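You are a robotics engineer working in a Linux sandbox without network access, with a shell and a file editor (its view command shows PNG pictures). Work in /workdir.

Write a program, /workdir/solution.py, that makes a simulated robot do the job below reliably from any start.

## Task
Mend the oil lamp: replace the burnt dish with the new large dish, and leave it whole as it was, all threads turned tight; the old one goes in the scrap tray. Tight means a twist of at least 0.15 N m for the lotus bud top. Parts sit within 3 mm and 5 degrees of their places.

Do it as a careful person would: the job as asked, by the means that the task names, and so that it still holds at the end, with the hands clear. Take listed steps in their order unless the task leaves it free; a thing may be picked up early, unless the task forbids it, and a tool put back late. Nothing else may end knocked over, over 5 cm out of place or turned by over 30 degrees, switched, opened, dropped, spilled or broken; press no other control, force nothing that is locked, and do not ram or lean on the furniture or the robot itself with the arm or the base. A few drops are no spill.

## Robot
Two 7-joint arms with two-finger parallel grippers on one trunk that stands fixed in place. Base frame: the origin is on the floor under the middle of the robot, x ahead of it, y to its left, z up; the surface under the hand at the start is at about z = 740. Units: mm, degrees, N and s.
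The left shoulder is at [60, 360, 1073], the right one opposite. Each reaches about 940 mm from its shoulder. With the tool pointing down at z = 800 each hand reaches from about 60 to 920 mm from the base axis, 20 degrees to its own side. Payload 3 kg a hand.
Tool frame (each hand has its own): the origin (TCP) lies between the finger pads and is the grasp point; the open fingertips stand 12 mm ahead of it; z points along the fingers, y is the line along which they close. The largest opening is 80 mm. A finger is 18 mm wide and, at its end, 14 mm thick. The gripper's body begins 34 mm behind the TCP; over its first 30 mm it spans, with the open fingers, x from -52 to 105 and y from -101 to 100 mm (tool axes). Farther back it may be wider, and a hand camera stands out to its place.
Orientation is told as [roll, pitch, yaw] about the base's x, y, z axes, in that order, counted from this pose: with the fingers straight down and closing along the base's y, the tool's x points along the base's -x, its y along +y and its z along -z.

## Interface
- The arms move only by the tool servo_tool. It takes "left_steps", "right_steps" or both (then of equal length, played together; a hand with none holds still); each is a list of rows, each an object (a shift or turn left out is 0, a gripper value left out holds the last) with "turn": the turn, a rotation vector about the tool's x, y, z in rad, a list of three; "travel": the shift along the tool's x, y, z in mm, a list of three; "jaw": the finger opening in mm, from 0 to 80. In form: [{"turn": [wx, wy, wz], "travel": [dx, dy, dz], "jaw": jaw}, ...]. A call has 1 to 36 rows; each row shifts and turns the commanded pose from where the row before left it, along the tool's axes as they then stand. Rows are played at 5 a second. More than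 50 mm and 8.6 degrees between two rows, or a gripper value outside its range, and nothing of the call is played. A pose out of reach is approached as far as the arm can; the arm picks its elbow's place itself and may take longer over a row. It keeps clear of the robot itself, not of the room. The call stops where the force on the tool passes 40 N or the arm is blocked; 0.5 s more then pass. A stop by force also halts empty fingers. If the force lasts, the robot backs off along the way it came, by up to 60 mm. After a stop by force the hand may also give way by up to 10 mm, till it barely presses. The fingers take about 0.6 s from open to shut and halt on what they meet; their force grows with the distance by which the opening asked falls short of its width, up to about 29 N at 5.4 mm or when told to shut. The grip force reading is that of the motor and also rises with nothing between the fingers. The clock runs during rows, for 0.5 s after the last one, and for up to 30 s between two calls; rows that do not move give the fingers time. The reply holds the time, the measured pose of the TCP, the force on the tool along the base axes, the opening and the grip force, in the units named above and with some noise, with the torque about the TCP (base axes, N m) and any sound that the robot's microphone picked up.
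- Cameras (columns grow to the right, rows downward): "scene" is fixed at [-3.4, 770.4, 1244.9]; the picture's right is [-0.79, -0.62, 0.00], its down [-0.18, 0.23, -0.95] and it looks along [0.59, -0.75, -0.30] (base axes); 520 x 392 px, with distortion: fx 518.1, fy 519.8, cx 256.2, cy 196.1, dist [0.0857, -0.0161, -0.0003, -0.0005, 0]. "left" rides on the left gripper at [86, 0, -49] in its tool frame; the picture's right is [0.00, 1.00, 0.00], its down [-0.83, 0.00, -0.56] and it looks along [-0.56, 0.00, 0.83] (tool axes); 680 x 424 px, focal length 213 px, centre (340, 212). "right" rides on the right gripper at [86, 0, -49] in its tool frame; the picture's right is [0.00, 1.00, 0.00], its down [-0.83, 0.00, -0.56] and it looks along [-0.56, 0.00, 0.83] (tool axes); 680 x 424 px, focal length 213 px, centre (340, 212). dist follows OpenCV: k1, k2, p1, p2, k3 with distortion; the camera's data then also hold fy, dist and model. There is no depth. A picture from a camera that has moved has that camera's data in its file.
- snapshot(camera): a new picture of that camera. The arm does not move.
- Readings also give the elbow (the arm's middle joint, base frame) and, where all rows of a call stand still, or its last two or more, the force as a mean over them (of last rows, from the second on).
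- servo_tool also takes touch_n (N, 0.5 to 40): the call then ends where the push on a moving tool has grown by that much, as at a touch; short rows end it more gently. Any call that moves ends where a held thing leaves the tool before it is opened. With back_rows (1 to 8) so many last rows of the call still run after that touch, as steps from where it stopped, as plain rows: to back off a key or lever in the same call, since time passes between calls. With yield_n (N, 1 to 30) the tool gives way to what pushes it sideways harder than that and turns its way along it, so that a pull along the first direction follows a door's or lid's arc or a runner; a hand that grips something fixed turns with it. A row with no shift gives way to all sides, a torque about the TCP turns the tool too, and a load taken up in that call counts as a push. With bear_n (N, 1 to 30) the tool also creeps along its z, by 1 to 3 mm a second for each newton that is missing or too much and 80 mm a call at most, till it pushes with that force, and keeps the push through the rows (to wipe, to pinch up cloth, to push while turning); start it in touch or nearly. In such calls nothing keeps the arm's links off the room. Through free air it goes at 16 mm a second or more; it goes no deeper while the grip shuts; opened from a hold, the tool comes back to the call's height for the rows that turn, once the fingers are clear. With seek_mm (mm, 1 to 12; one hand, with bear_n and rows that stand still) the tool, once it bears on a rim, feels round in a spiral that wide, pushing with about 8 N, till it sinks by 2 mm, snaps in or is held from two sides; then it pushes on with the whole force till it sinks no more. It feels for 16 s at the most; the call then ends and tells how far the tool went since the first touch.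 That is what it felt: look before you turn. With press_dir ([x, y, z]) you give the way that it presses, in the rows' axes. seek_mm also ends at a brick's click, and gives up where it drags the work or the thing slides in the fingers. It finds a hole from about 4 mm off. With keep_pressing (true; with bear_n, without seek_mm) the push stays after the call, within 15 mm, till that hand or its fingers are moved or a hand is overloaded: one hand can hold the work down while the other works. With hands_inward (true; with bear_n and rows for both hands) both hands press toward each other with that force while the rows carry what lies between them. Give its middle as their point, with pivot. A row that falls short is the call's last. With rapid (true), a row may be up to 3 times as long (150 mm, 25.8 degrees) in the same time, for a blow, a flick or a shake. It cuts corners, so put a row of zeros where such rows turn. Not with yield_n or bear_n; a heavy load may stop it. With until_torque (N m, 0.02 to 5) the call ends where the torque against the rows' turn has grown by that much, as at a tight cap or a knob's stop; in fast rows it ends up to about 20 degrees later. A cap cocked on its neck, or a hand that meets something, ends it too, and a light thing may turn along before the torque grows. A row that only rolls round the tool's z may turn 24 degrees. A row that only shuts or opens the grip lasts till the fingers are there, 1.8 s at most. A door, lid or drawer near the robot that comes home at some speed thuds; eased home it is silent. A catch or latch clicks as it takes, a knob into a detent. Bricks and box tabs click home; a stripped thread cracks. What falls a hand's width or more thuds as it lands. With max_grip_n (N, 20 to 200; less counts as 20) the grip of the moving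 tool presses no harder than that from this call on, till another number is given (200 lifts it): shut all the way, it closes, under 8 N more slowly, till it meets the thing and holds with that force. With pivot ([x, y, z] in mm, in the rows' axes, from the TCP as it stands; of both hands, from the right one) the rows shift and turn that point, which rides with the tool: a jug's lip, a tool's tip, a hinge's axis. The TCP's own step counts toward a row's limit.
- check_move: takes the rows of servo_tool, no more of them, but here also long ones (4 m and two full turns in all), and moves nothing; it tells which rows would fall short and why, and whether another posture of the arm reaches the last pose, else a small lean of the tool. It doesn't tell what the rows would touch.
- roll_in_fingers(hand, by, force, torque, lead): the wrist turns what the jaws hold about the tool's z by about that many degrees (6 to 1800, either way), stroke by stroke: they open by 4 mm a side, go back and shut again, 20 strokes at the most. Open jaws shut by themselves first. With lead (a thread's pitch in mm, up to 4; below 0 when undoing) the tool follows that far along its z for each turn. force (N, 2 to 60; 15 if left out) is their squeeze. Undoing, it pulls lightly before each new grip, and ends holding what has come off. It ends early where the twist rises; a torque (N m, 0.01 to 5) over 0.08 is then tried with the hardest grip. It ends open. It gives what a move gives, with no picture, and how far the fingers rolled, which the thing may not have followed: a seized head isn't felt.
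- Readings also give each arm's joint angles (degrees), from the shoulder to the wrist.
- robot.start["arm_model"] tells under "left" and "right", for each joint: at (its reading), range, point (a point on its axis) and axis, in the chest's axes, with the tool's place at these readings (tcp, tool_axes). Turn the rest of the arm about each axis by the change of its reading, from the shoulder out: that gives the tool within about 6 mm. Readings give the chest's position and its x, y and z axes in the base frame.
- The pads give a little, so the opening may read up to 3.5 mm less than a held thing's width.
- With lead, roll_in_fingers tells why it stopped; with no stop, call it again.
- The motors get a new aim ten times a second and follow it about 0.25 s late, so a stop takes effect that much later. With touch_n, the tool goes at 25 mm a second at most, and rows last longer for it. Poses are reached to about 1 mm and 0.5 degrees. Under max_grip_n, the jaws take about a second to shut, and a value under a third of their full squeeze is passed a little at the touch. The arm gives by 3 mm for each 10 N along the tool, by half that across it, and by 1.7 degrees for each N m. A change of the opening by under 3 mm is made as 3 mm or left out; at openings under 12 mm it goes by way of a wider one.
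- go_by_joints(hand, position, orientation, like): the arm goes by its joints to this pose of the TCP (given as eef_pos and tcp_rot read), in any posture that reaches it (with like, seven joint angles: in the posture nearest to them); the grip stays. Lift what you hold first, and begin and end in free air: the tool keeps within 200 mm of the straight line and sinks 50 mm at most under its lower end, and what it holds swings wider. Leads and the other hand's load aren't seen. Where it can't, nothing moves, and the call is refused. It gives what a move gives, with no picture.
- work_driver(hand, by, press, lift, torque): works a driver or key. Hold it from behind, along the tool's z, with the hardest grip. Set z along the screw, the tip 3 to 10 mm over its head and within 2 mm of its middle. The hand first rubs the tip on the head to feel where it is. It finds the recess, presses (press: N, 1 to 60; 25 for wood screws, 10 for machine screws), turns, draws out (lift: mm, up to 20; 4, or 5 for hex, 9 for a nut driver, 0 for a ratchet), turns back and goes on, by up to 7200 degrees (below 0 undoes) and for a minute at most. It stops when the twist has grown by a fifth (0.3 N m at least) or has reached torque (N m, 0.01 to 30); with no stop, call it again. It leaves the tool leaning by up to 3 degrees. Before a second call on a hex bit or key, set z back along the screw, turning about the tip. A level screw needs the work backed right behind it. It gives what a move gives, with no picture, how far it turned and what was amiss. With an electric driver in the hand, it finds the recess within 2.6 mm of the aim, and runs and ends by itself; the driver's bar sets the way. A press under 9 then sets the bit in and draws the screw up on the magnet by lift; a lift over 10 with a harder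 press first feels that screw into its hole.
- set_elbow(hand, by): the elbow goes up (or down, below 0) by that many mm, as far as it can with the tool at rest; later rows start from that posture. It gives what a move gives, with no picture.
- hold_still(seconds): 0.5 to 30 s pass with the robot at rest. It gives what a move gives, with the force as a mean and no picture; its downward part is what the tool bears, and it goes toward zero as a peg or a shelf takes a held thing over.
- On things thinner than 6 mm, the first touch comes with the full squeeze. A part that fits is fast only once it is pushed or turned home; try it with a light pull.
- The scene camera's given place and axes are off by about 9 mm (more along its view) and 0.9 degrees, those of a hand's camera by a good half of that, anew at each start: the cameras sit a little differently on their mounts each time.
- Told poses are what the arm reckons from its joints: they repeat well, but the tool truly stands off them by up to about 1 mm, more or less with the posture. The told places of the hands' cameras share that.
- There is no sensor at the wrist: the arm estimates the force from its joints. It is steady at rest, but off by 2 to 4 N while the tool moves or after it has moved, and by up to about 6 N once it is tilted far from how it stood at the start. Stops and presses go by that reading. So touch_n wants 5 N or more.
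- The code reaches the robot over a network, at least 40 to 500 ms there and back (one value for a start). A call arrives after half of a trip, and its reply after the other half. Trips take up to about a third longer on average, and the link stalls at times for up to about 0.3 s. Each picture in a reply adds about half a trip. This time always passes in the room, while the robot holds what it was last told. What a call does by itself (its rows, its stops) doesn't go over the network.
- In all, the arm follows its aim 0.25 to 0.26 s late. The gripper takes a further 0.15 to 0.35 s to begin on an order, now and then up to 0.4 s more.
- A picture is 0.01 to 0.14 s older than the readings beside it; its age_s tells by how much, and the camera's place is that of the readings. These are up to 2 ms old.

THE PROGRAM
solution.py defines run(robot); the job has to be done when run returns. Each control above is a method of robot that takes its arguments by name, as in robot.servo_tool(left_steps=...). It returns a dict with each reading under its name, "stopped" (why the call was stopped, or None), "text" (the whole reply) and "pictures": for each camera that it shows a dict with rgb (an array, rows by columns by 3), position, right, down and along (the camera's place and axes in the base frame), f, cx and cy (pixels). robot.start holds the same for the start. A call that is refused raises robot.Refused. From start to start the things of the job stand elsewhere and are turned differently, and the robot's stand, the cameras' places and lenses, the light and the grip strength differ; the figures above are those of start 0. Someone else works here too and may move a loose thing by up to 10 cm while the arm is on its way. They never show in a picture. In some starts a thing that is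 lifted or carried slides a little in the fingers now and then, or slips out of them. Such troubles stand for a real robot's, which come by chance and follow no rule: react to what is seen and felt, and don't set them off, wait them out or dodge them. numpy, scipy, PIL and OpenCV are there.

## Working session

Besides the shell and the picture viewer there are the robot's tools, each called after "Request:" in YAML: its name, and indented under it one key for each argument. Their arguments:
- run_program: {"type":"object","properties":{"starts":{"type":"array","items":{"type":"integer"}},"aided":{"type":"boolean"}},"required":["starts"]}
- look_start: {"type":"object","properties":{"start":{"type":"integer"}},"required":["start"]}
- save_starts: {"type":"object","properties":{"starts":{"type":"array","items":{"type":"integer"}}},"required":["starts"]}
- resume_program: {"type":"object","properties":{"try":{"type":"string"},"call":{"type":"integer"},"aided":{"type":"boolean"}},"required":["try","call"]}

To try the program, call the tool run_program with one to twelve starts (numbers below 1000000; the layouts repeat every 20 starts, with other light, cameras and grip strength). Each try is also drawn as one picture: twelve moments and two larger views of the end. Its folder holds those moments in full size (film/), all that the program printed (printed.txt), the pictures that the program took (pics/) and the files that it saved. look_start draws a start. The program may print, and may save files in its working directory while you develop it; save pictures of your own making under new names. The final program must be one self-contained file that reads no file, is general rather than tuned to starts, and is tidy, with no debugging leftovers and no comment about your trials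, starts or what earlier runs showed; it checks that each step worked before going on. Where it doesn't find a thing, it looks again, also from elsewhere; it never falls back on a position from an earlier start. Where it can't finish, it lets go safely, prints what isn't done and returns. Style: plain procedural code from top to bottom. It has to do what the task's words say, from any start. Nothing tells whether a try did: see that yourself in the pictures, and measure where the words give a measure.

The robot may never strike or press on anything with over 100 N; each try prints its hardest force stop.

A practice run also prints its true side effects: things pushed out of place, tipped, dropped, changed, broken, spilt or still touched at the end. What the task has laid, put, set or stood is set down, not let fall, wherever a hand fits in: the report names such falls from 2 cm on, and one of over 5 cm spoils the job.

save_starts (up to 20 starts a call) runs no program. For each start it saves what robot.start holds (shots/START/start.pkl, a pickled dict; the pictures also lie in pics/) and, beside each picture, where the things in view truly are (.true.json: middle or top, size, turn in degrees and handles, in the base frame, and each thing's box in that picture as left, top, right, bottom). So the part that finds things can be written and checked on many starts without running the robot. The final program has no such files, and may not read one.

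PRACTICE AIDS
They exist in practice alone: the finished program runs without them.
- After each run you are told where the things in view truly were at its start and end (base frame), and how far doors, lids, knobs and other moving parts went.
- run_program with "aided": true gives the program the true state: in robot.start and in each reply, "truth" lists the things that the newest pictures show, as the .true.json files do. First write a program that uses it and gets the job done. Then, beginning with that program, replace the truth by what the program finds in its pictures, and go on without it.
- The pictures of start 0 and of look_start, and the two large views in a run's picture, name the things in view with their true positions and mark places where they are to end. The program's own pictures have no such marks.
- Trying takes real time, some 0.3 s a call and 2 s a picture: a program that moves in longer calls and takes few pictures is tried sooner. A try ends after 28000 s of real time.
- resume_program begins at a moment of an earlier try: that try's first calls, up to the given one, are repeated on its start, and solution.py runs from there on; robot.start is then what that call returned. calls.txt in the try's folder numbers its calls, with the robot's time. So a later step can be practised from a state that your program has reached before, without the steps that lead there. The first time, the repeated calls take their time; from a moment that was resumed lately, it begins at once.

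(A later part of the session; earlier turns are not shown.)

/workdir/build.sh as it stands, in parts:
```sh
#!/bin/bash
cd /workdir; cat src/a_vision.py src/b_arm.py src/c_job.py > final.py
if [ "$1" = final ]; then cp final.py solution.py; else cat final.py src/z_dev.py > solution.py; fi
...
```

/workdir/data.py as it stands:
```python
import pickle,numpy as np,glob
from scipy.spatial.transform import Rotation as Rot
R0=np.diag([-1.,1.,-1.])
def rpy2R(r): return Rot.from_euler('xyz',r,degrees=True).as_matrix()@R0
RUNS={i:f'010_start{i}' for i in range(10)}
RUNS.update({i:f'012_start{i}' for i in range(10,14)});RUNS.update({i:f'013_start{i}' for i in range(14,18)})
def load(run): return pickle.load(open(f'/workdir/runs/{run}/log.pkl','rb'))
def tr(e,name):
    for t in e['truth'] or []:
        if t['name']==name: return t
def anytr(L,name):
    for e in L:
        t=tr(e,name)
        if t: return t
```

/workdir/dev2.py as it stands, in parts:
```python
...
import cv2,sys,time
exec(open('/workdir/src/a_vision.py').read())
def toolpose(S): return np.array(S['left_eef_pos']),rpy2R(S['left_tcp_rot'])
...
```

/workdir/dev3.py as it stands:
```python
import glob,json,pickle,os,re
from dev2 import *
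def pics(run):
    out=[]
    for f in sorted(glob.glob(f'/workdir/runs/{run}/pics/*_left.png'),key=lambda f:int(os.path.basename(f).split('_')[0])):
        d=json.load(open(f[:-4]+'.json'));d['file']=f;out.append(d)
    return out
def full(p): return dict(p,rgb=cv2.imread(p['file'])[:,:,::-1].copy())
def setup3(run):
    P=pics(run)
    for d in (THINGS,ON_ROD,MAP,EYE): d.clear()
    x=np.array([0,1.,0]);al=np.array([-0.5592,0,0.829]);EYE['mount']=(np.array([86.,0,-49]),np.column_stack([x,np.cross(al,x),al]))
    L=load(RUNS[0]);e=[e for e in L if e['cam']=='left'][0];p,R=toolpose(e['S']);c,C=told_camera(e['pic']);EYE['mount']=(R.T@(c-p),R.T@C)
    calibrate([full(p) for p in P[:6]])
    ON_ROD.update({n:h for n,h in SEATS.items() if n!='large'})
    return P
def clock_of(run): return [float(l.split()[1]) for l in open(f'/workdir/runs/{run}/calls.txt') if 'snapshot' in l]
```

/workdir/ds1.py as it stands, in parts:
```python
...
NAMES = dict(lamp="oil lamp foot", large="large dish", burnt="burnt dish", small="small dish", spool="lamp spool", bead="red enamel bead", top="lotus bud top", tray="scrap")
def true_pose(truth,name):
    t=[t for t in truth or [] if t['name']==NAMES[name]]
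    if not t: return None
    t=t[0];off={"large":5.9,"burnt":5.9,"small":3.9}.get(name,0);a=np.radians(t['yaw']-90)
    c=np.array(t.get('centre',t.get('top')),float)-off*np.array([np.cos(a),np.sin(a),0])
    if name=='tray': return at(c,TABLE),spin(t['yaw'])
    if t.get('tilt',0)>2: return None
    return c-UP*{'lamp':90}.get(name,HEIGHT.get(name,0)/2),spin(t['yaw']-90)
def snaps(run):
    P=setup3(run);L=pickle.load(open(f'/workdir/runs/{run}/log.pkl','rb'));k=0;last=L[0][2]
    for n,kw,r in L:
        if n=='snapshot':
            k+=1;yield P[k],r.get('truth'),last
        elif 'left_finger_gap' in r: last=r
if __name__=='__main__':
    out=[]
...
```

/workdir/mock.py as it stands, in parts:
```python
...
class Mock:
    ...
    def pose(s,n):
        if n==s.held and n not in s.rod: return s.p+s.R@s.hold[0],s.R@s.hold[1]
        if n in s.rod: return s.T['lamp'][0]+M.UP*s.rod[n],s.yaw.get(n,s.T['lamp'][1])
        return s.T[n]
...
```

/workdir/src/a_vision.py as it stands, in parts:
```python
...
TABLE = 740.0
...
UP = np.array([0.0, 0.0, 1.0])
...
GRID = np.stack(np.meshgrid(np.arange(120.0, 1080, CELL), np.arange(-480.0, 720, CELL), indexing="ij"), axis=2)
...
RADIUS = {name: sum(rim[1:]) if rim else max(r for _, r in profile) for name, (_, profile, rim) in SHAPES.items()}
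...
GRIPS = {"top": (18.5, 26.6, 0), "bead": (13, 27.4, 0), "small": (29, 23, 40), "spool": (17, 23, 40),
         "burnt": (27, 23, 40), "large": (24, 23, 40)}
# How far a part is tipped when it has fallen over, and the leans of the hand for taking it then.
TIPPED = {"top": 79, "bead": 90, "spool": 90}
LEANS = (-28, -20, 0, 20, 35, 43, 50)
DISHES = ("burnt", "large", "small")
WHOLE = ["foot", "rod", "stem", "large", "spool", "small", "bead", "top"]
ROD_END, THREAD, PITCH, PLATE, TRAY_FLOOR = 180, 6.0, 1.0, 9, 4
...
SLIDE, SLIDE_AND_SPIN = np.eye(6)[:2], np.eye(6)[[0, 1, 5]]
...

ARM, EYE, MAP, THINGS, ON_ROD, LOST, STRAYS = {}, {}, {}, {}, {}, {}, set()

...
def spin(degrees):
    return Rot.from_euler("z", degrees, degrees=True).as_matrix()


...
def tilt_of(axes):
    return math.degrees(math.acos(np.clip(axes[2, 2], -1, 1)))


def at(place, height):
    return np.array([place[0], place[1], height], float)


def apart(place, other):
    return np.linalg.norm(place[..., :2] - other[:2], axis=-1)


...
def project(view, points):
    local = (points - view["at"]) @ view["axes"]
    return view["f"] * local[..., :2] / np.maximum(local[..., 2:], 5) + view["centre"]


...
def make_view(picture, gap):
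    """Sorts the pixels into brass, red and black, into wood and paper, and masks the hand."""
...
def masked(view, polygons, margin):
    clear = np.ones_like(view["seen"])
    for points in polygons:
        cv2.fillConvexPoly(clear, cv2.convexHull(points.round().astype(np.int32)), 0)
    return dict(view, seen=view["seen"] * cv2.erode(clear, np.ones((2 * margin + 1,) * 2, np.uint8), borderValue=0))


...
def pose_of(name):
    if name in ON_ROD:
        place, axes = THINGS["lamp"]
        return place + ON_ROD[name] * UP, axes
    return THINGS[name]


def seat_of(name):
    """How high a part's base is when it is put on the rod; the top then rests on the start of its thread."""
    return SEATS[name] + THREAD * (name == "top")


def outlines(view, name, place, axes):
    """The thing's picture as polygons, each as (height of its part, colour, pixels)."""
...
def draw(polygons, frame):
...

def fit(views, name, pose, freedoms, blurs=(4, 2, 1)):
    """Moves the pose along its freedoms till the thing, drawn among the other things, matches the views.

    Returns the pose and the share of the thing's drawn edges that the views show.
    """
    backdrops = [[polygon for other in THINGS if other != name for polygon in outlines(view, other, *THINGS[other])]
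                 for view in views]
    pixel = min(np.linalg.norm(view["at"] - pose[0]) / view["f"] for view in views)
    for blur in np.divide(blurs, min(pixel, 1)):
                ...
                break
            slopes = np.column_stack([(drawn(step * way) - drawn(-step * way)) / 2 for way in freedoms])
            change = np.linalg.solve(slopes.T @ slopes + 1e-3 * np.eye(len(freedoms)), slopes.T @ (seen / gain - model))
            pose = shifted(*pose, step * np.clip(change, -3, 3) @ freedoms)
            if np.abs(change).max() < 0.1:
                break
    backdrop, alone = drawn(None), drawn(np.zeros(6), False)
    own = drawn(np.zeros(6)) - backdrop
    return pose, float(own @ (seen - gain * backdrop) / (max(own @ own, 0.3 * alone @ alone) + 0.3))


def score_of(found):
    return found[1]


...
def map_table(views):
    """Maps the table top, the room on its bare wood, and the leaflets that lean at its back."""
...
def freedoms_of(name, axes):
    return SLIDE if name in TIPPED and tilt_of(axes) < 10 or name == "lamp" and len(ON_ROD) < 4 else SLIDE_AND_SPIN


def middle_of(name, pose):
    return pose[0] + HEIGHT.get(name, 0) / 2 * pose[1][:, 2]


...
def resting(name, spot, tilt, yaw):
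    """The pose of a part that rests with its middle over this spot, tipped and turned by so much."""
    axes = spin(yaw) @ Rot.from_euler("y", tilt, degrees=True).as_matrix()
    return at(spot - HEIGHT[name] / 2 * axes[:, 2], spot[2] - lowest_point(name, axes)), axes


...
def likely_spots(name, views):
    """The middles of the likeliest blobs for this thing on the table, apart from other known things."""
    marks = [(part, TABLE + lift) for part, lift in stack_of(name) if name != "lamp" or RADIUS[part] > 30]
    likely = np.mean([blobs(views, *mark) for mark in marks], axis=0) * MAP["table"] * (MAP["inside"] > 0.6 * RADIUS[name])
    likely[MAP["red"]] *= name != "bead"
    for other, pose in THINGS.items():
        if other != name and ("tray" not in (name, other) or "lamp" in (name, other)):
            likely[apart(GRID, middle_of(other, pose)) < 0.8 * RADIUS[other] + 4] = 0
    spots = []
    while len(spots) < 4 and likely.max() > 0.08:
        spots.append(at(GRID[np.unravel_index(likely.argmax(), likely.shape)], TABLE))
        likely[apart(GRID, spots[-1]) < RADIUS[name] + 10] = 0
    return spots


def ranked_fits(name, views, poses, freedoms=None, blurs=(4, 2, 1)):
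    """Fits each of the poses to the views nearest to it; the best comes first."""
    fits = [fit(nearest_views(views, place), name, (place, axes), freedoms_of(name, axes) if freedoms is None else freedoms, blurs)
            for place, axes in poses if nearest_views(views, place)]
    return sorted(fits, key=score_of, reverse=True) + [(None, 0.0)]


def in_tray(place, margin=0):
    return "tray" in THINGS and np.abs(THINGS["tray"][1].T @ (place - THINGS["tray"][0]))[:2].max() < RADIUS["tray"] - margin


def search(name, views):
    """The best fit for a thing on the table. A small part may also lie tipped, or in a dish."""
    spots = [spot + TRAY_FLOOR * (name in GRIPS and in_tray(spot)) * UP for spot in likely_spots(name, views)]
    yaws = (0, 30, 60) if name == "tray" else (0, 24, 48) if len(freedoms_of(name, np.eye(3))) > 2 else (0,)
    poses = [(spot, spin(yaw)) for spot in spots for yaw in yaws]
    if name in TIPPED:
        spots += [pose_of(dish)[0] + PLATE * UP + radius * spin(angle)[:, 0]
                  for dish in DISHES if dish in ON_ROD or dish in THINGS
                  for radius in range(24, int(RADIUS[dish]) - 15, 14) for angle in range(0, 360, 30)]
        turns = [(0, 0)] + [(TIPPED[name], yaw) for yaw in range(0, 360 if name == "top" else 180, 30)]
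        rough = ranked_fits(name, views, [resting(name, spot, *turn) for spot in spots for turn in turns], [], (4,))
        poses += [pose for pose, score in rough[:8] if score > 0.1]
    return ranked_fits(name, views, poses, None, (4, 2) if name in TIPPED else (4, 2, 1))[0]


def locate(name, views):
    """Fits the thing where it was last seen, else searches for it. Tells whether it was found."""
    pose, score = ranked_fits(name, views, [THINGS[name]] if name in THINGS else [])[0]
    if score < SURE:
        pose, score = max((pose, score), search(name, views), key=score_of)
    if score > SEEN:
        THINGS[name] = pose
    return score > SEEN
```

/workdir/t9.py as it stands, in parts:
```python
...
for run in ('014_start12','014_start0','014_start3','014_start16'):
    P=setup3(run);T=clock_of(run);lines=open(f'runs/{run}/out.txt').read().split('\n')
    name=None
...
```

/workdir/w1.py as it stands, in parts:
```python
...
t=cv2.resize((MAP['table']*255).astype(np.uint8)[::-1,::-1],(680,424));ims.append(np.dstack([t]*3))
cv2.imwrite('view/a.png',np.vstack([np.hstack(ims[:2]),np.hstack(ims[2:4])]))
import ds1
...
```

```bash
cd /workdir && cat > w2.py <<'E'
from ds1 import *
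import sys
def crops(run,name,t0,t1,n=6,half=42):
    out=[]
    for p,truth,S in snaps(run):
        t=[t for t in truth or [] if t['name']==NAMES[name]]
        if not t or not t0<S['clock']<t1: continue
        v=make_view(full(p),S['left_finger_gap']);c=np.array(t[0]['centre']);q=project(v,c);h=int(half*213/((c-v['at'])@v['axes'][:,2]))
        ims=[cv2.resize(cv2.getRectSubPix(x,(2*h,2*h),tuple(map(float,q))),(200,200),interpolation=cv2.INTER_CUBIC) for x in (cv2.imread(p['file']),(v['colours'][...,::-1]*255).astype(np.uint8).copy())]
        cv2.putText(ims[1],f"{S['clock']:.0f} d{np.linalg.norm(c-v['at']):.0f} t{t[0]['tilt']}",(3,14),0,.45,(255,255,255))
        out.append(np.vstack(ims))
    out=out[:n];return np.hstack(out+[np.zeros((400,200,3),np.uint8)]*(n-len(out)))
if __name__=='__main__':
    cv2.imwrite('view/a.png',np.vstack([crops('021_start127','top',150,215),crops('021_start126','top',140,200),np.hstack([crops('021_start124','top',140,200,3),crops('021_start124','bead',215,300,3)])]))
E
python w2.py; for s in 124 126; do grep -E "STOP|fallen|choose|RAISED" runs/021_start$s/out.txt | sed -n 6,22p | cut -c1-150; done
```

```text
 136.9   STOP injected slip of top at [471.5, 173.9, 969.0]
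 141.2 set_down RAISED injected slip of top at [471.5, 173.9, 969.0]
 150.0   fallen top 3 s0.86 err [-6.3, -0.4, -9.4] yaw 4.8 tilt 79.0/19 [([468.0, 173.0, 895.0], 19)]
 150.0   choose None
 150.0   choose [445.6, 161.0, 904.0] b247 l0
 175.4   choose [599.7, 279.4, 753.0] b254 l0
 175.4   STOP injected slip of bead at [486.8, 193.0, 968.5]
 179.8 set_down RAISED injected slip of bead at [486.8, 193.0, 968.5]
 189.4   fallen bead 3 s0.07 err [-376.2, -672.9, -8.0] yaw 19.0 tilt 0.0/108 [([817.0, 485.0, 757.0], 108)]
 200.1   fallen bead 5 s0.03 err [-498.9, -660.1, -4.0] yaw 19.0 tilt 0.0/108 [([817.0, 485.0, 757.0], 108)]
 215.0   fallen bead 8 s0.22 err [-354.0, -313.1, 124.0] yaw 19.0 tilt 0.0/108 [([817.0, 485.0, 757.0], 108)]
 215.0   choose [446.4, 161.7, 904.0] b247 l0
 231.1   fallen lamp 1 s0.43 err [1.0, 0.6, 0.0] yaw -1.8 tilt 0.0/0 [([445.0, 161.0, 830.0], 0)]
 238.2 close_on RAISED the fingers missed the bead
 238.2 take RAISED the fingers missed the bead
 238.2 find_fallen RAISED the fingers missed the bead
 246.2   fallen bead 3 s0.00 err [-489.8, -665.2, -8.0] yaw 19.0 tilt 0.0/108 [([817.0, 485.0, 757.0], 108)]
 143.6   STOP injected slip of top at [411.5, 91.9, 968.9]
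 148.0 set_down RAISED injected slip of top at [411.5, 91.9, 968.9]
 157.2   fallen top 3 s0.83 err [-2.1, -0.9, -0.4] yaw -8.4 tilt 79.0/79 [([330.0, 140.0, 754.0], 79)]
 157.2   choose [329.3, 138.5, 755.8] b198 l-28
 157.2   choose [329.3, 138.5, 755.8] b198 l-28
 178.3   fallen top 1 s0.98 err [104.2, -62.8, 131.6] yaw 9.6 tilt 79.0/79 [([330.0, 140.0, 754.0], 79)]
 178.3   choose None
 178.3 take RAISED the hand has no room to take the top
 178.3   choose None
 178.3   choose [425.4, 101.3, 904.0] b156 l0
 195.0   STOP injected slip of bead at [425.5, 101.0, 931.8]
 198.8 take RAISED injected slip of bead at [425.5, 101.0, 931.8]
 213.0   fallen bead 3 s0.06 err [-121.6, -231.9, -147.0] yaw -35.0 tilt 0.0/0 [([426.0, 102.0, 900.0], 0)]
 213.0   choose [425.9, 100.8, 904.0] b156 l0
 234.3   choose [299.3, 19.6, 753.0] b261 l0
 248.0   choose None
 248.0   choose [425.9, 100.8, 892.0] b317 l40
```

View /workdir/view/a.png

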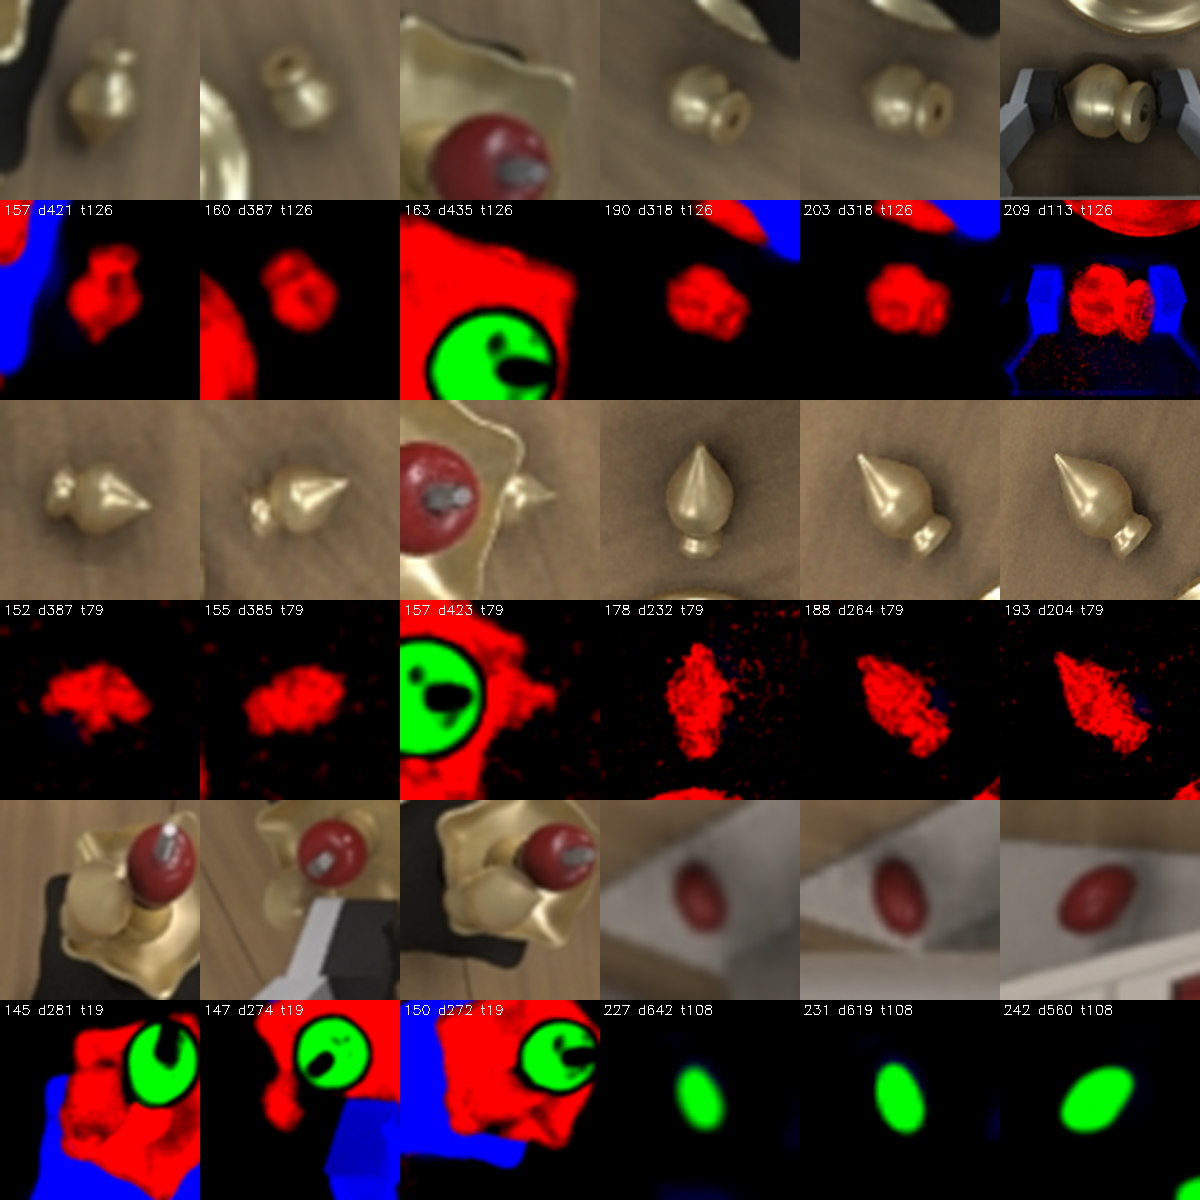

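```bash
cd /workdir && cat > w3.py <<'E'
from ds1 import *
def scene(run,t0,t1,rod_off=()):
    S=list(snaps(run));P=pics(run)
    map_table([make_view(full(p),80) for p in P[:6]])
    sel=[(p,t,s) for p,t,s in S if t0<s['clock']<t1]
    V=[make_view(full(p),s['left_finger_gap']) for p,t,s in sel]
    for n in rod_off: del ON_ROD[n]
    for n in('lamp','tray','large'):
        THINGS[n]=[true_pose(t,n) for p,t,s in S if s['clock']<t1 and true_pose(t,n) is not None][-1]
    return V,sel
if __name__=='__main__':
    V,sel=scene('021_start126',170,180,['top'])
    v=V[0];t=time.time();pose,sc=search('top',V);print(pose[0]-THINGS['lamp'][0],sc,time.time()-t)
    fr=np.s_[0:424,0:680]
    back=[p for o in THINGS for p in outlines(v,o,*THINGS[o])]
    a=draw(back+outlines(v,'top',*pose),fr)*v['seen'][...,None]
    cv2.imwrite('view/a.png',np.hstack([cv2.imread(sel[0][0]['file']),(a[...,::-1]*255).astype(np.uint8),(v['colours'][...,::-1]*255).astype(np.uint8)])[:, :])
E
python w3.py
```

```text
[ 29.51264921 -25.3217586  141.80085574] 0.9565492868423462 6.099043369293213
```

View /workdir/view/a.png

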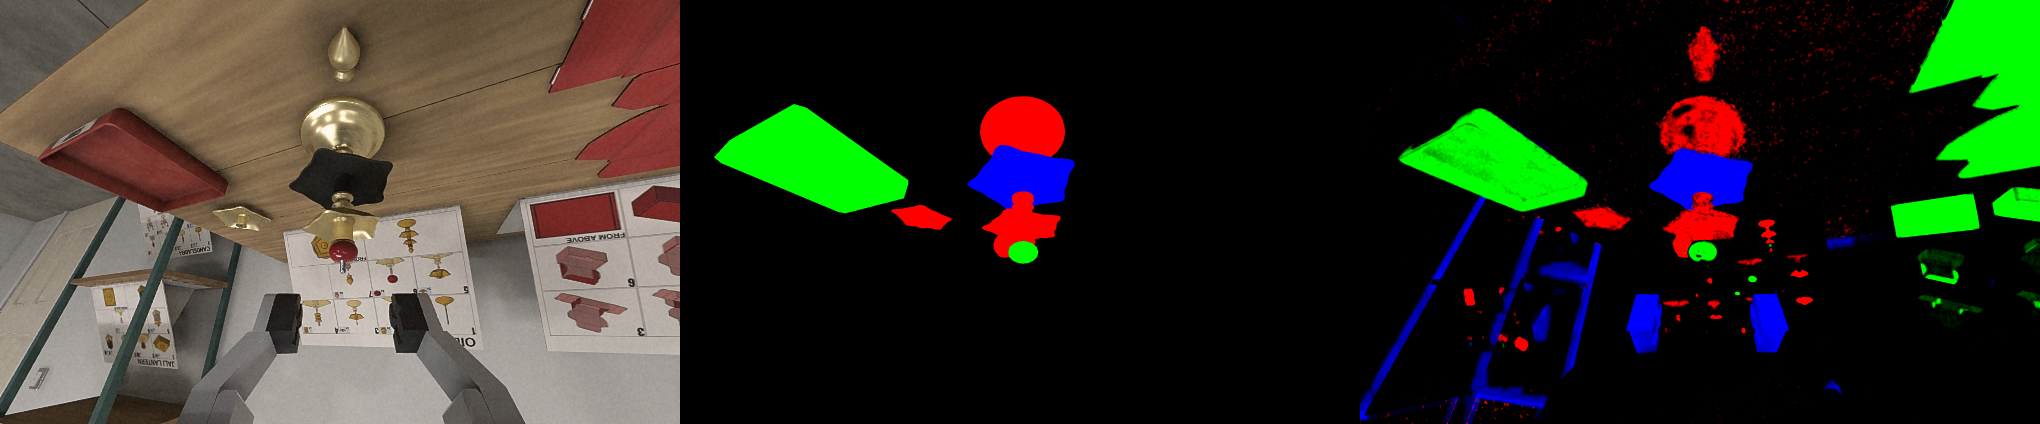

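```bash
cd /workdir && rm -rf src_021 && cp -r src src_021 && python - <<'E'
def sub(s,a,b,n=1):
    assert s.count(a)>=1,a
    return s.replace(a,b)
def cut(s,a,b,new):
    i=s.index(a);j=s.index(b,i);return s[:i]+new+s[j:]
s=open('src/a_vision.py').read()
s=cut(s,'# How far a part is tipped','DISHES = (','''# The tilts at which the small parts can rest, and the leans at which the hand can take a part from the table.
RESTS = {"top": (0, 79, 126), "bead": (0, 90), "spool": (0, 90)}
LEANS = (-28, -20, 0, 20, 40, 50)
''')
s=sub(s,'ON_ROD, LOST, STRAYS = {}, {}, {}, {}, {}, {}, set()','ON_ROD, LOST, STRAYS = {}, {}, {}, {}, {}, {}, {}')
s=sub(s,'name in TIPPED and tilt_of(axes) < 10','name in RESTS and tilt_of(axes) < 10')
s=sub(s,'''        spots.append(at(GRID[np.unravel_index(likely.argmax(), likely.shape)], TABLE))
        likely[apart(GRID, spots[-1]) < RADIUS[name] + 10] = 0
''','''        spot = at(GRID[np.unravel_index(likely.argmax(), likely.shape)], TABLE)
        likely[apart(GRID, spot) < RADIUS[name] + 10] = 0
        spots.append(spot + TRAY_FLOOR * (name in GRIPS and in_tray(spot)) * UP)
''')
s=cut(s,'def search(name, views)','def locate','''def search(name, views):
    """The best fit for a thing that stands somewhere on the table."""
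    yaws = (0, 30, 60) if name == "tray" else (0, 24, 48) if len(freedoms_of(name, np.eye(3))) > 2 else (0,)
    return ranked_fits(name, views, [(spot, spin(yaw)) for spot in likely_spots(name, views) for yaw in yaws])[0]


def best_rest(name, views, spots):
    """The best fit for a part that rests at one of these spots in any of its ways."""
    turns = [(tilt, yaw) for tilt in RESTS[name][1:] for yaw in range(0, 360 if name == "top" else 180, 45)] if name in RESTS else []
    turns += [(0, yaw) for yaw in ((0,) if turns else (0, 24, 48))]
    rough = ranked_fits(name, views, [resting(name, spot, *turn) for spot in spots for turn in turns], [], (4,))
    return ranked_fits(name, views, [pose for pose, score in rough[:8] if score > 0.1], None, (4, 2))[0]


''')
open('src/a_vision.py','w').write(s)
E
cat > w4.py <<'E'
from w3 import *
def desc(name,r):
    if r[0] is None: return 'None'
    p,s=r;a=p[1][:,2];return f"s{s:.2f} mid {middle_of(name,p).round(1)} tilt {tilt_of(p[1]):.0f} head {np.degrees(np.arctan2(a[1],a[0])):.0f}"
CASES=[('020_start120','top',150,163,['top']),('021_start124','top',142,151,['top']),('021_start125','top',130,138,['top']),('021_start126','top',149,158,['top']),('021_start127','top',154,164,['top'])]
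if __name__=='__main__':
  for run,name,t0,t1,off in CASES:
    V,sel=scene(run,t0,t1,off);tr=[t for t in sel[0][1] if t['name']==NAMES[name]]
    print(run,len(V),[(t['centre'],t['tilt'],t['yaw']) for t in tr])
    t=time.time();sp=likely_spots(name,V)
    print('  table',desc(name,best_rest(name,V,sp)),round(time.time()-t,1))
    for tilt in RESTS[name]:
        print('     ',desc(name,ranked_fits(name,V,[resting(name,sp[0],tilt,y) for y in range(0,360 if tilt else 1,45)],None,(4,2))[0]))
    pl,ax=THINGS['lamp']
    print('  rod',desc(name,ranked_fits(name,V,[(pl+seat_of(name)*UP,ax)],[],(2,))[0]))
    for dish in('small','burnt'):
        t=time.time();print('  ',dish,desc(name,best_rest(name,V,[pose_of(dish)[0]+PLATE*UP+r*spin(a)[:,0] for r in range(25,int(RADIUS[dish])-15,14) for a in range(0,360,30)])),round(time.time()-t,1))
E
python w4.py
```

```text
020_start120 3 [([403.0, 140.0, 760.0], 0, -84.0)]
  table s0.61 mid [401.1 142.3 760. ] tilt 0 head 0 2.8
      s0.61 mid [401.1 142.3 760. ] tilt 0 head 0
      s0.51 mid [400.4 142.1 753.6] tilt 79 head -136
      s0.52 mid [397.9 139.7 752.2] tilt 126 head -139
  rod s0.03 mid [542. 202. 935.] tilt 0 head 0
   small s0.38 mid [530.4 225.9 884.2] tilt 126 head -119 4.6
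   burnt s0.31 mid [563.4 223.3 838. ] tilt 0 head 0 9.7
021_start124 3 [([468.0, 173.0, 895.0], 19, -30.0)]
  table None 1.2
      s0.00 mid [5.985e+02 5.000e-01 7.600e+02] tilt 0 head 0
      s0.01 mid [594.6  -6.5 753.6] tilt 79 head -93
      s0.01 mid [592.6   6.2 752.2] tilt 126 head 5
  rod s0.15 mid [445. 161. 935.] tilt 0 head 0
   small s0.87 mid [462.  173.5 885.6] tilt 79 head 171 6.5
   burnt None 8.1
021_start125 3 [([604.0, 208.0, 935.0], 0, -79.0)]
  table None 1.1
      s0.00 mid [623.5 238.7 760. ] tilt 0 head 0
      s0.00 mid [624.7 240.3 753.6] tilt 79 head 62
      s0.01 mid [619.3 240.1 752.2] tilt 126 head -129
  rod s0.70 mid [604. 208. 935.] tilt 0 head -0
   small s0.54 mid [582.1 216.6 884.2] tilt 126 head 71 6.4
   burnt None 8.2
021_start126 3 [([330.0, 140.0, 754.0], 79, -103.0)]
  table s0.83 mid [328.2 139.8 753.6] tilt 79 head 159 2.4
      s0.69 mid [330.2 138.9 760. ] tilt 0 head 0
      s0.83 mid [328.2 139.8 753.6] tilt 79 head 159
      s0.79 mid [334.9 137.4 752.2] tilt 126 head -19
  rod s0.03 mid [426. 102. 935.] tilt 0 head 0
   small s0.70 mid [404.8  97.4 885.6] tilt 79 head -72 6.3
   burnt None 7.9
021_start127 3 [([491.0, 175.0, 753.0], 126, -120.0)]
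  table s0.74 mid [489.6 171.9 760. ] tilt 0 head 0 2.6
      s0.74 mid [489.6 171.9 760. ] tilt 0 head 0
      s0.70 mid [489.8 176.1 753.6] tilt 79 head 87
      s0.72 mid [489.8 176.3 752.2] tilt 126 head 95
  rod s0.11 mid [576. 184. 935.] tilt 0 head -0
   small s0.26 mid [575.2 158.1 884.2] tilt 126 head -18 6.4
   burnt None 8.0
```

```bash
cd /workdir && cp src/a_vision.py /tmp/av.py && python - <<'E'
s=open('src/a_vision.py').read()
s=s.replace("""    return pose, float(own @ (seen - gain * backdrop) / (max(own @ own, 0.3 * alone @ alone) + 0.3))""","""    rest = seen - gain * backdrop
    return pose, float(own @ rest / math.sqrt((max(own @ own, 0.3 * alone @ alone) + 0.3) * (rest @ rest + 0.15 * alone @ alone)))""")
open('src/a_vision.py','w').write(s)
E
python w4.py; cp /tmp/av.py src/a_vision.py
```

```text
020_start120 3 [([403.0, 140.0, 760.0], 0, -84.0)]
  table s0.75 mid [401.1 142.3 760. ] tilt 0 head 0 2.6
      s0.75 mid [401.1 142.3 760. ] tilt 0 head 0
      s0.64 mid [400.4 142.1 753.6] tilt 79 head -136
      s0.65 mid [397.9 139.7 752.2] tilt 126 head -139
  rod s0.03 mid [542. 202. 935.] tilt 0 head 0
   small s0.18 mid [543.6 223.7 885.6] tilt 79 head -69 4.3
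   burnt s0.18 mid [563.4 223.3 838. ] tilt 0 head 0 9.5
021_start124 3 [([468.0, 173.0, 895.0], 19, -30.0)]
  table None 1.1
      s0.00 mid [5.985e+02 5.000e-01 7.600e+02] tilt 0 head 0
      s0.01 mid [594.6  -6.5 753.6] tilt 79 head -93
      s0.02 mid [596.6   3.2 752.2] tilt 126 head -42
  rod s0.19 mid [445. 161. 935.] tilt 0 head 0
   small s0.49 mid [462.  173.5 885.6] tilt 79 head 171 6.0
   burnt None 7.7
021_start125 3 [([604.0, 208.0, 935.0], 0, -79.0)]
  table None 1.2
      s0.00 mid [623.5 238.7 760. ] tilt 0 head 0
      s0.00 mid [624.7 240.3 753.6] tilt 79 head 62
      s0.00 mid [619.3 240.1 752.2] tilt 126 head -129
  rod s0.71 mid [604. 208. 935.] tilt 0 head -0
   small s0.39 mid [582.1 216.6 884.2] tilt 126 head 71 6.1
   burnt None 7.5
021_start126 3 [([330.0, 140.0, 754.0], 79, -103.0)]
  table s0.72 mid [328.2 139.8 753.6] tilt 79 head 158 2.1
      s0.59 mid [330.2 138.9 760. ] tilt 0 head 0
      s0.72 mid [328.2 139.8 753.6] tilt 79 head 158
      s0.68 mid [334.7 137.5 752.2] tilt 126 head -19
  rod s0.03 mid [426. 102. 935.] tilt 0 head 0
   small s0.38 mid [404.8  97.4 885.6] tilt 79 head -72 5.6
   burnt None 7.8
021_start127 3 [([491.0, 175.0, 753.0], 126, -120.0)]
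  table s0.62 mid [489.7 176.3 752.2] tilt 126 head 94 2.6
      s0.62 mid [489.6 171.9 760. ] tilt 0 head 0
      s0.60 mid [489.8 176.1 753.6] tilt 79 head 87
      s0.62 mid [489.7 176.3 752.2] tilt 126 head 94
  rod s0.12 mid [576. 184. 935.] tilt 0 head -0
   small s0.25 mid [575.2 158.1 884.2] tilt 126 head -18 5.8
   burnt None 7.9
```

```bash
cd /workdir && cat > w5.py <<'E'
from w4 import *
import dev2
for run,name,t0,t1,off in [('021_start126','top',149,194,['top']),('021_start127','top',154,210,['top'])]:
    V,sel=scene(run,t0,t1,off);c=np.array([t for t in sel[0][1] if t['name']==NAMES[name]][0]['centre'])
    for k in range(3,len(V)):
      for VV in (V[:3]+[V[k]],[V[k]]):
        print(run[-3:],sel[k][2]['clock'],len(VV),' | '.join(desc(name,ranked_fits(name,VV,[resting(name,at(c,740),tilt,y) for y in range(0,360 if tilt else 1,45)],None,(4,2))[0]).replace('mid ','') for tilt in RESTS[name]))
E
python w5.py; python - <<'E'
s=open('/workdir/src/a_vision.py').read()
s=s.replace("""    return pose, float(own @ (seen - gain * backdrop) / (max(own @ own, 0.3 * alone @ alone) + 0.3))""","""    rest = seen - gain * backdrop
    return pose, float(own @ rest / math.sqrt((max(own @ own, 0.3 * alone @ alone) + 0.3) * (rest @ rest + 0.15 * alone @ alone)))""")
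open('/workdir/src/a_vision.py','w').write(s)
E
echo; python w5.py;  cp /tmp/av.py src/a_vision.py
```

```text
126 178.3 4 s0.58 [328.3 139.7 760. ] tilt 0 head 0 | s0.73 [328.5 139.8 753.6] tilt 79 head 159 | s0.66 [329.1 139.5 752.2] tilt 126 head 158
126 178.3 1 s0.49 [327.4 140.  760. ] tilt 0 head 0 | s0.64 [328.6 139.8 753.6] tilt 79 head 160 | s0.60 [329.7 139.2 752.2] tilt 126 head 158
126 188.2 4 s0.57 [329.8 139.8 760. ] tilt 0 head 0 | s0.75 [328.9 139.6 753.6] tilt 79 head 160 | s0.68 [328.1 139.7 752.2] tilt 126 head 166
126 188.2 1 s0.45 [329.4 140.2 760. ] tilt 0 head 0 | s0.67 [329.1 139.6 753.6] tilt 79 head 160 | s0.62 [329.  138.6 752.2] tilt 126 head 171
126 192.9 4 s0.54 [330.1 139.8 760. ] tilt 0 head 0 | s0.72 [328.8 139.3 753.6] tilt 79 head 158 | s0.63 [327.8 139.5 752.2] tilt 126 head 168
126 192.9 1 s0.41 [330. 140. 760.] tilt 0 head 0 | s0.63 [328.9 139.2 753.6] tilt 79 head 158 | s0.49 [328.1 139.3 752.2] tilt 126 head 171
127 189.5 4 s0.73 [490.7 172.3 760. ] tilt 0 head 0 | s0.68 [490.2 176.5 753.6] tilt 79 head 94 | s0.72 [490.4 176.3 752.2] tilt 126 head 95
127 189.5 1 s0.73 [491.9 173.  760. ] tilt 0 head 0 | s0.67 [491.  176.5 753.6] tilt 79 head 98 | s0.73 [490.8 176.7 752.2] tilt 126 head 102
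127 202.6 4 s0.73 [490.9 172.3 760. ] tilt 0 head 0 | s0.69 [491.  176.1 753.6] tilt 79 head 88 | s0.73 [490.6 176.3 752.2] tilt 126 head 94
127 202.6 1 s0.77 [492.2 172.7 760. ] tilt 0 head 0 | s0.70 [491.7 176.3 753.6] tilt 79 head 95 | s0.77 [491.5 176.6 752.2] tilt 126 head 97
127 209.3 4 s0.62 [493.3 174.8 760. ] tilt 0 head 0 | s0.68 [492.3 177.8 753.6] tilt 79 head 95 | s0.74 [492.  176.8 752.2] tilt 126 head 104
127 209.3 1 s0.57 [493.6 175.  760. ] tilt 0 head 0 | s0.67 [492.5 177.9 753.6] tilt 79 head 95 | s0.76 [492.2 176.9 752.2] tilt 126 head 103

126 178.3 4 s0.59 [328.3 139.7 760. ] tilt 0 head 0 | s0.79 [328.5 139.8 753.6] tilt 79 head 160 | s0.73 [329.1 139.5 752.2] tilt 126 head 158
126 178.3 1 s0.52 [327.4 140.  760. ] tilt 0 head 0 | s0.73 [328.6 139.8 753.6] tilt 79 head 160 | s0.70 [329.7 139.2 752.2] tilt 126 head 158
126 188.2 4 s0.59 [329.8 139.8 760. ] tilt 0 head 0 | s0.83 [328.9 139.6 753.6] tilt 79 head 160 | s0.73 [328.1 139.7 752.2] tilt 126 head 166
126 188.2 1 s0.47 [329.4 140.2 760. ] tilt 0 head 0 | s0.79 [329.1 139.6 753.6] tilt 79 head 160 | s0.68 [329.  138.6 752.2] tilt 126 head 171
126 192.9 4 s0.55 [330.1 139.8 760. ] tilt 0 head 0 | s0.79 [328.8 139.3 753.6] tilt 79 head 158 | s0.66 [327.8 139.5 752.2] tilt 126 head 168
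126 192.9 1 s0.41 [330. 140. 760.] tilt 0 head 0 | s0.73 [328.9 139.2 753.6] tilt 79 head 158 | s0.53 [328.1 139.3 752.2] tilt 126 head 171
127 189.5 4 s0.76 [490.7 172.3 760. ] tilt 0 head 0 | s0.72 [490.2 176.5 753.6] tilt 79 head 94 | s0.77 [490.3 176.4 752.2] tilt 126 head 97
127 189.5 1 s0.75 [491.9 173.  760. ] tilt 0 head 0 | s0.71 [491.  176.5 753.6] tilt 79 head 98 | s0.75 [490.8 176.7 752.2] tilt 126 head 102
127 202.6 4 s0.75 [490.9 172.3 760. ] tilt 0 head 0 | s0.72 [490.5 176.3 753.6] tilt 79 head 91 | s0.75 [490.6 176.3 752.2] tilt 126 head 94
127 202.6 1 s0.72 [492.2 172.7 760. ] tilt 0 head 0 | s0.69 [491.7 176.3 753.6] tilt 79 head 95 | s0.74 [491.5 176.6 752.2] tilt 126 head 97
127 209.3 4 s0.66 [493.3 174.8 760. ] tilt 0 head 0 | s0.71 [492.3 177.8 753.6] tilt 79 head 95 | s0.78 [492.  176.8 752.2] tilt 126 head 104
127 209.3 1 s0.62 [493.6 175.  760. ] tilt 0 head 0 | s0.68 [492.5 177.9 753.6] tilt 79 head 95 | s0.80 [492.2 176.9 752.2] tilt 126 head 103
```

```bash
cd /workdir && cat > w6.py <<'E'
from ds1 import *
import collections,sys
src=open('src/a_vision.py').read()
f=src[src.index('def fit('):src.index('def score_of')].replace('def fit(','def fit2(')
f=f[:f.index('    return pose, float(')]+"""    rest = seen - gain * backdrop
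    return own @ rest / (max(own @ own, 0.3 * alone @ alone) + 0.3), own @ rest / math.sqrt((max(own @ own, 0.3 * alone @ alone) + 0.3) * (rest @ rest + 0.15 * alone @ alone))
"""
exec(f)
res=collections.defaultdict(list)
for run in sys.argv[1:]:
    ev=collections.defaultdict(list)
    for l in open(f'runs/{run}/out.txt'):
        w=l.split()
        if len(w)>3 and w[1]=='locate' and w[3]=='True': ev[float(w[0])].append(w[2])
        if len(w)>3 and w[1]=='hold': ev[float(w[0])].append('held')
    known={}
    for p,truth,S in snaps(run):
        for n in NAMES:
            if any(t['name']==NAMES[n] for t in truth or []): known[n]=true_pose(truth,n)
        if not ev.get(S['clock']) or S['clock']<25 or known.get('lamp') is None: continue
        THINGS.clear();ON_ROD.clear();ON_ROD.update(foot=0,rod=38,stem=38);held=None
        for n in ('lamp','tray','burnt','large','spool','small','bead','top'):
            q=known.get(n)
            if q is None: continue
            if n in GRIPS and apart(q[0],known['lamp'][0])<5 and q[0][2]<740+seat_of(n)+3: ON_ROD[n]=q[0][2]-740
            elif n in GRIPS and q[0][2]>748: held=n
            else: THINGS[n]=q
        v=make_view(full(p),S['left_finger_gap'])
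        for n in ev[S['clock']]:
            if n=='held' and held: r=fit2([v],held,known[held],SLIDE,(2,1));res['held '+held].append(r)
            elif n in THINGS:
                vv=masked(v,[x for _,_,x in outlines(v,held,*known[held])],5) if held else v
                res[n].append(fit2([vv],n,THINGS[n],freedoms_of(n,THINGS[n][1]),(2,1)))
for n,r in res.items():
    r=np.array(r);print(f'{n:11}',len(r),'gain',np.percentile(r[:,0],[0,5,50]).round(2),'cos',np.percentile(r[:,1],[0,5,50]).round(2))
E
(python w6.py 020_start122 017_start101 017_start102 017_start105 > /tmp/a.txt & python w6.py 017_start106 017_start107 017_start109 021_start127 > /tmp/b.txt; wait); cat /tmp/a.txt; echo; cat /tmp/b.txt
```

```text
lamp        158 gain [0.4  0.42 0.53] cos [0.38 0.4  0.53]
held top    8 gain [0.56 0.57 0.68] cos [0.55 0.56 0.6 ]
top         12 gain [0.33 0.37 0.52] cos [0.43 0.48 0.6 ]
bead        12 gain [0.72 0.73 0.9 ] cos [0.7  0.7  0.86]
held small  8 gain [0.81 0.81 0.85] cos [0.71 0.72 0.78]
small       14 gain [0.68 0.68 0.74] cos [0.68 0.68 0.72]
held spool  8 gain [0.68 0.69 0.76] cos [0.62 0.63 0.69]
spool       13 gain [0.56 0.59 0.65] cos [0.64 0.65 0.72]
held burnt  5 gain [0.76 0.76 0.82] cos [0.8  0.8  0.84]
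tray        9 gain [0.43 0.44 0.59] cos [0.46 0.46 0.53]
burnt       8 gain [0.41 0.42 0.49] cos [0.57 0.58 0.66]
large       8 gain [0.69 0.7  0.75] cos [0.63 0.65 0.73]
held large  4 gain [0.83 0.83 0.84] cos [0.7  0.71 0.77]
held bead   7 gain [0.46 0.47 0.61] cos [0.39 0.39 0.54]

lamp        148 gain [0.41 0.41 0.52] cos [0.4  0.43 0.52]
held top    5 gain [0.65 0.66 0.72] cos [0.56 0.56 0.67]
top         9 gain [0.46 0.47 0.57] cos [0.61 0.62 0.7 ]
held bead   5 gain [0.54 0.55 0.63] cos [0.41 0.43 0.54]
bead        10 gain [0.71 0.72 0.87] cos [0.71 0.71 0.86]
held small  5 gain [0.77 0.77 0.82] cos [0.76 0.76 0.77]
small       10 gain [0.63 0.64 0.73] cos [0.67 0.69 0.75]
held spool  6 gain [0.69 0.7  0.77] cos [0.72 0.72 0.76]
spool       10 gain [0.59 0.6  0.64] cos [0.72 0.72 0.75]
held burnt  4 gain [0.8  0.81 0.82] cos [0.82 0.82 0.84]
tray        7 gain [0.46 0.46 0.59] cos [0.47 0.48 0.55]
burnt       7 gain [0.44 0.44 0.55] cos [0.61 0.62 0.76]
large       6 gain [0.67 0.68 0.77] cos [0.72 0.72 0.74]
held large  3 gain [0.82 0.82 0.84] cos [0.77 0.78 0.8 ]
```

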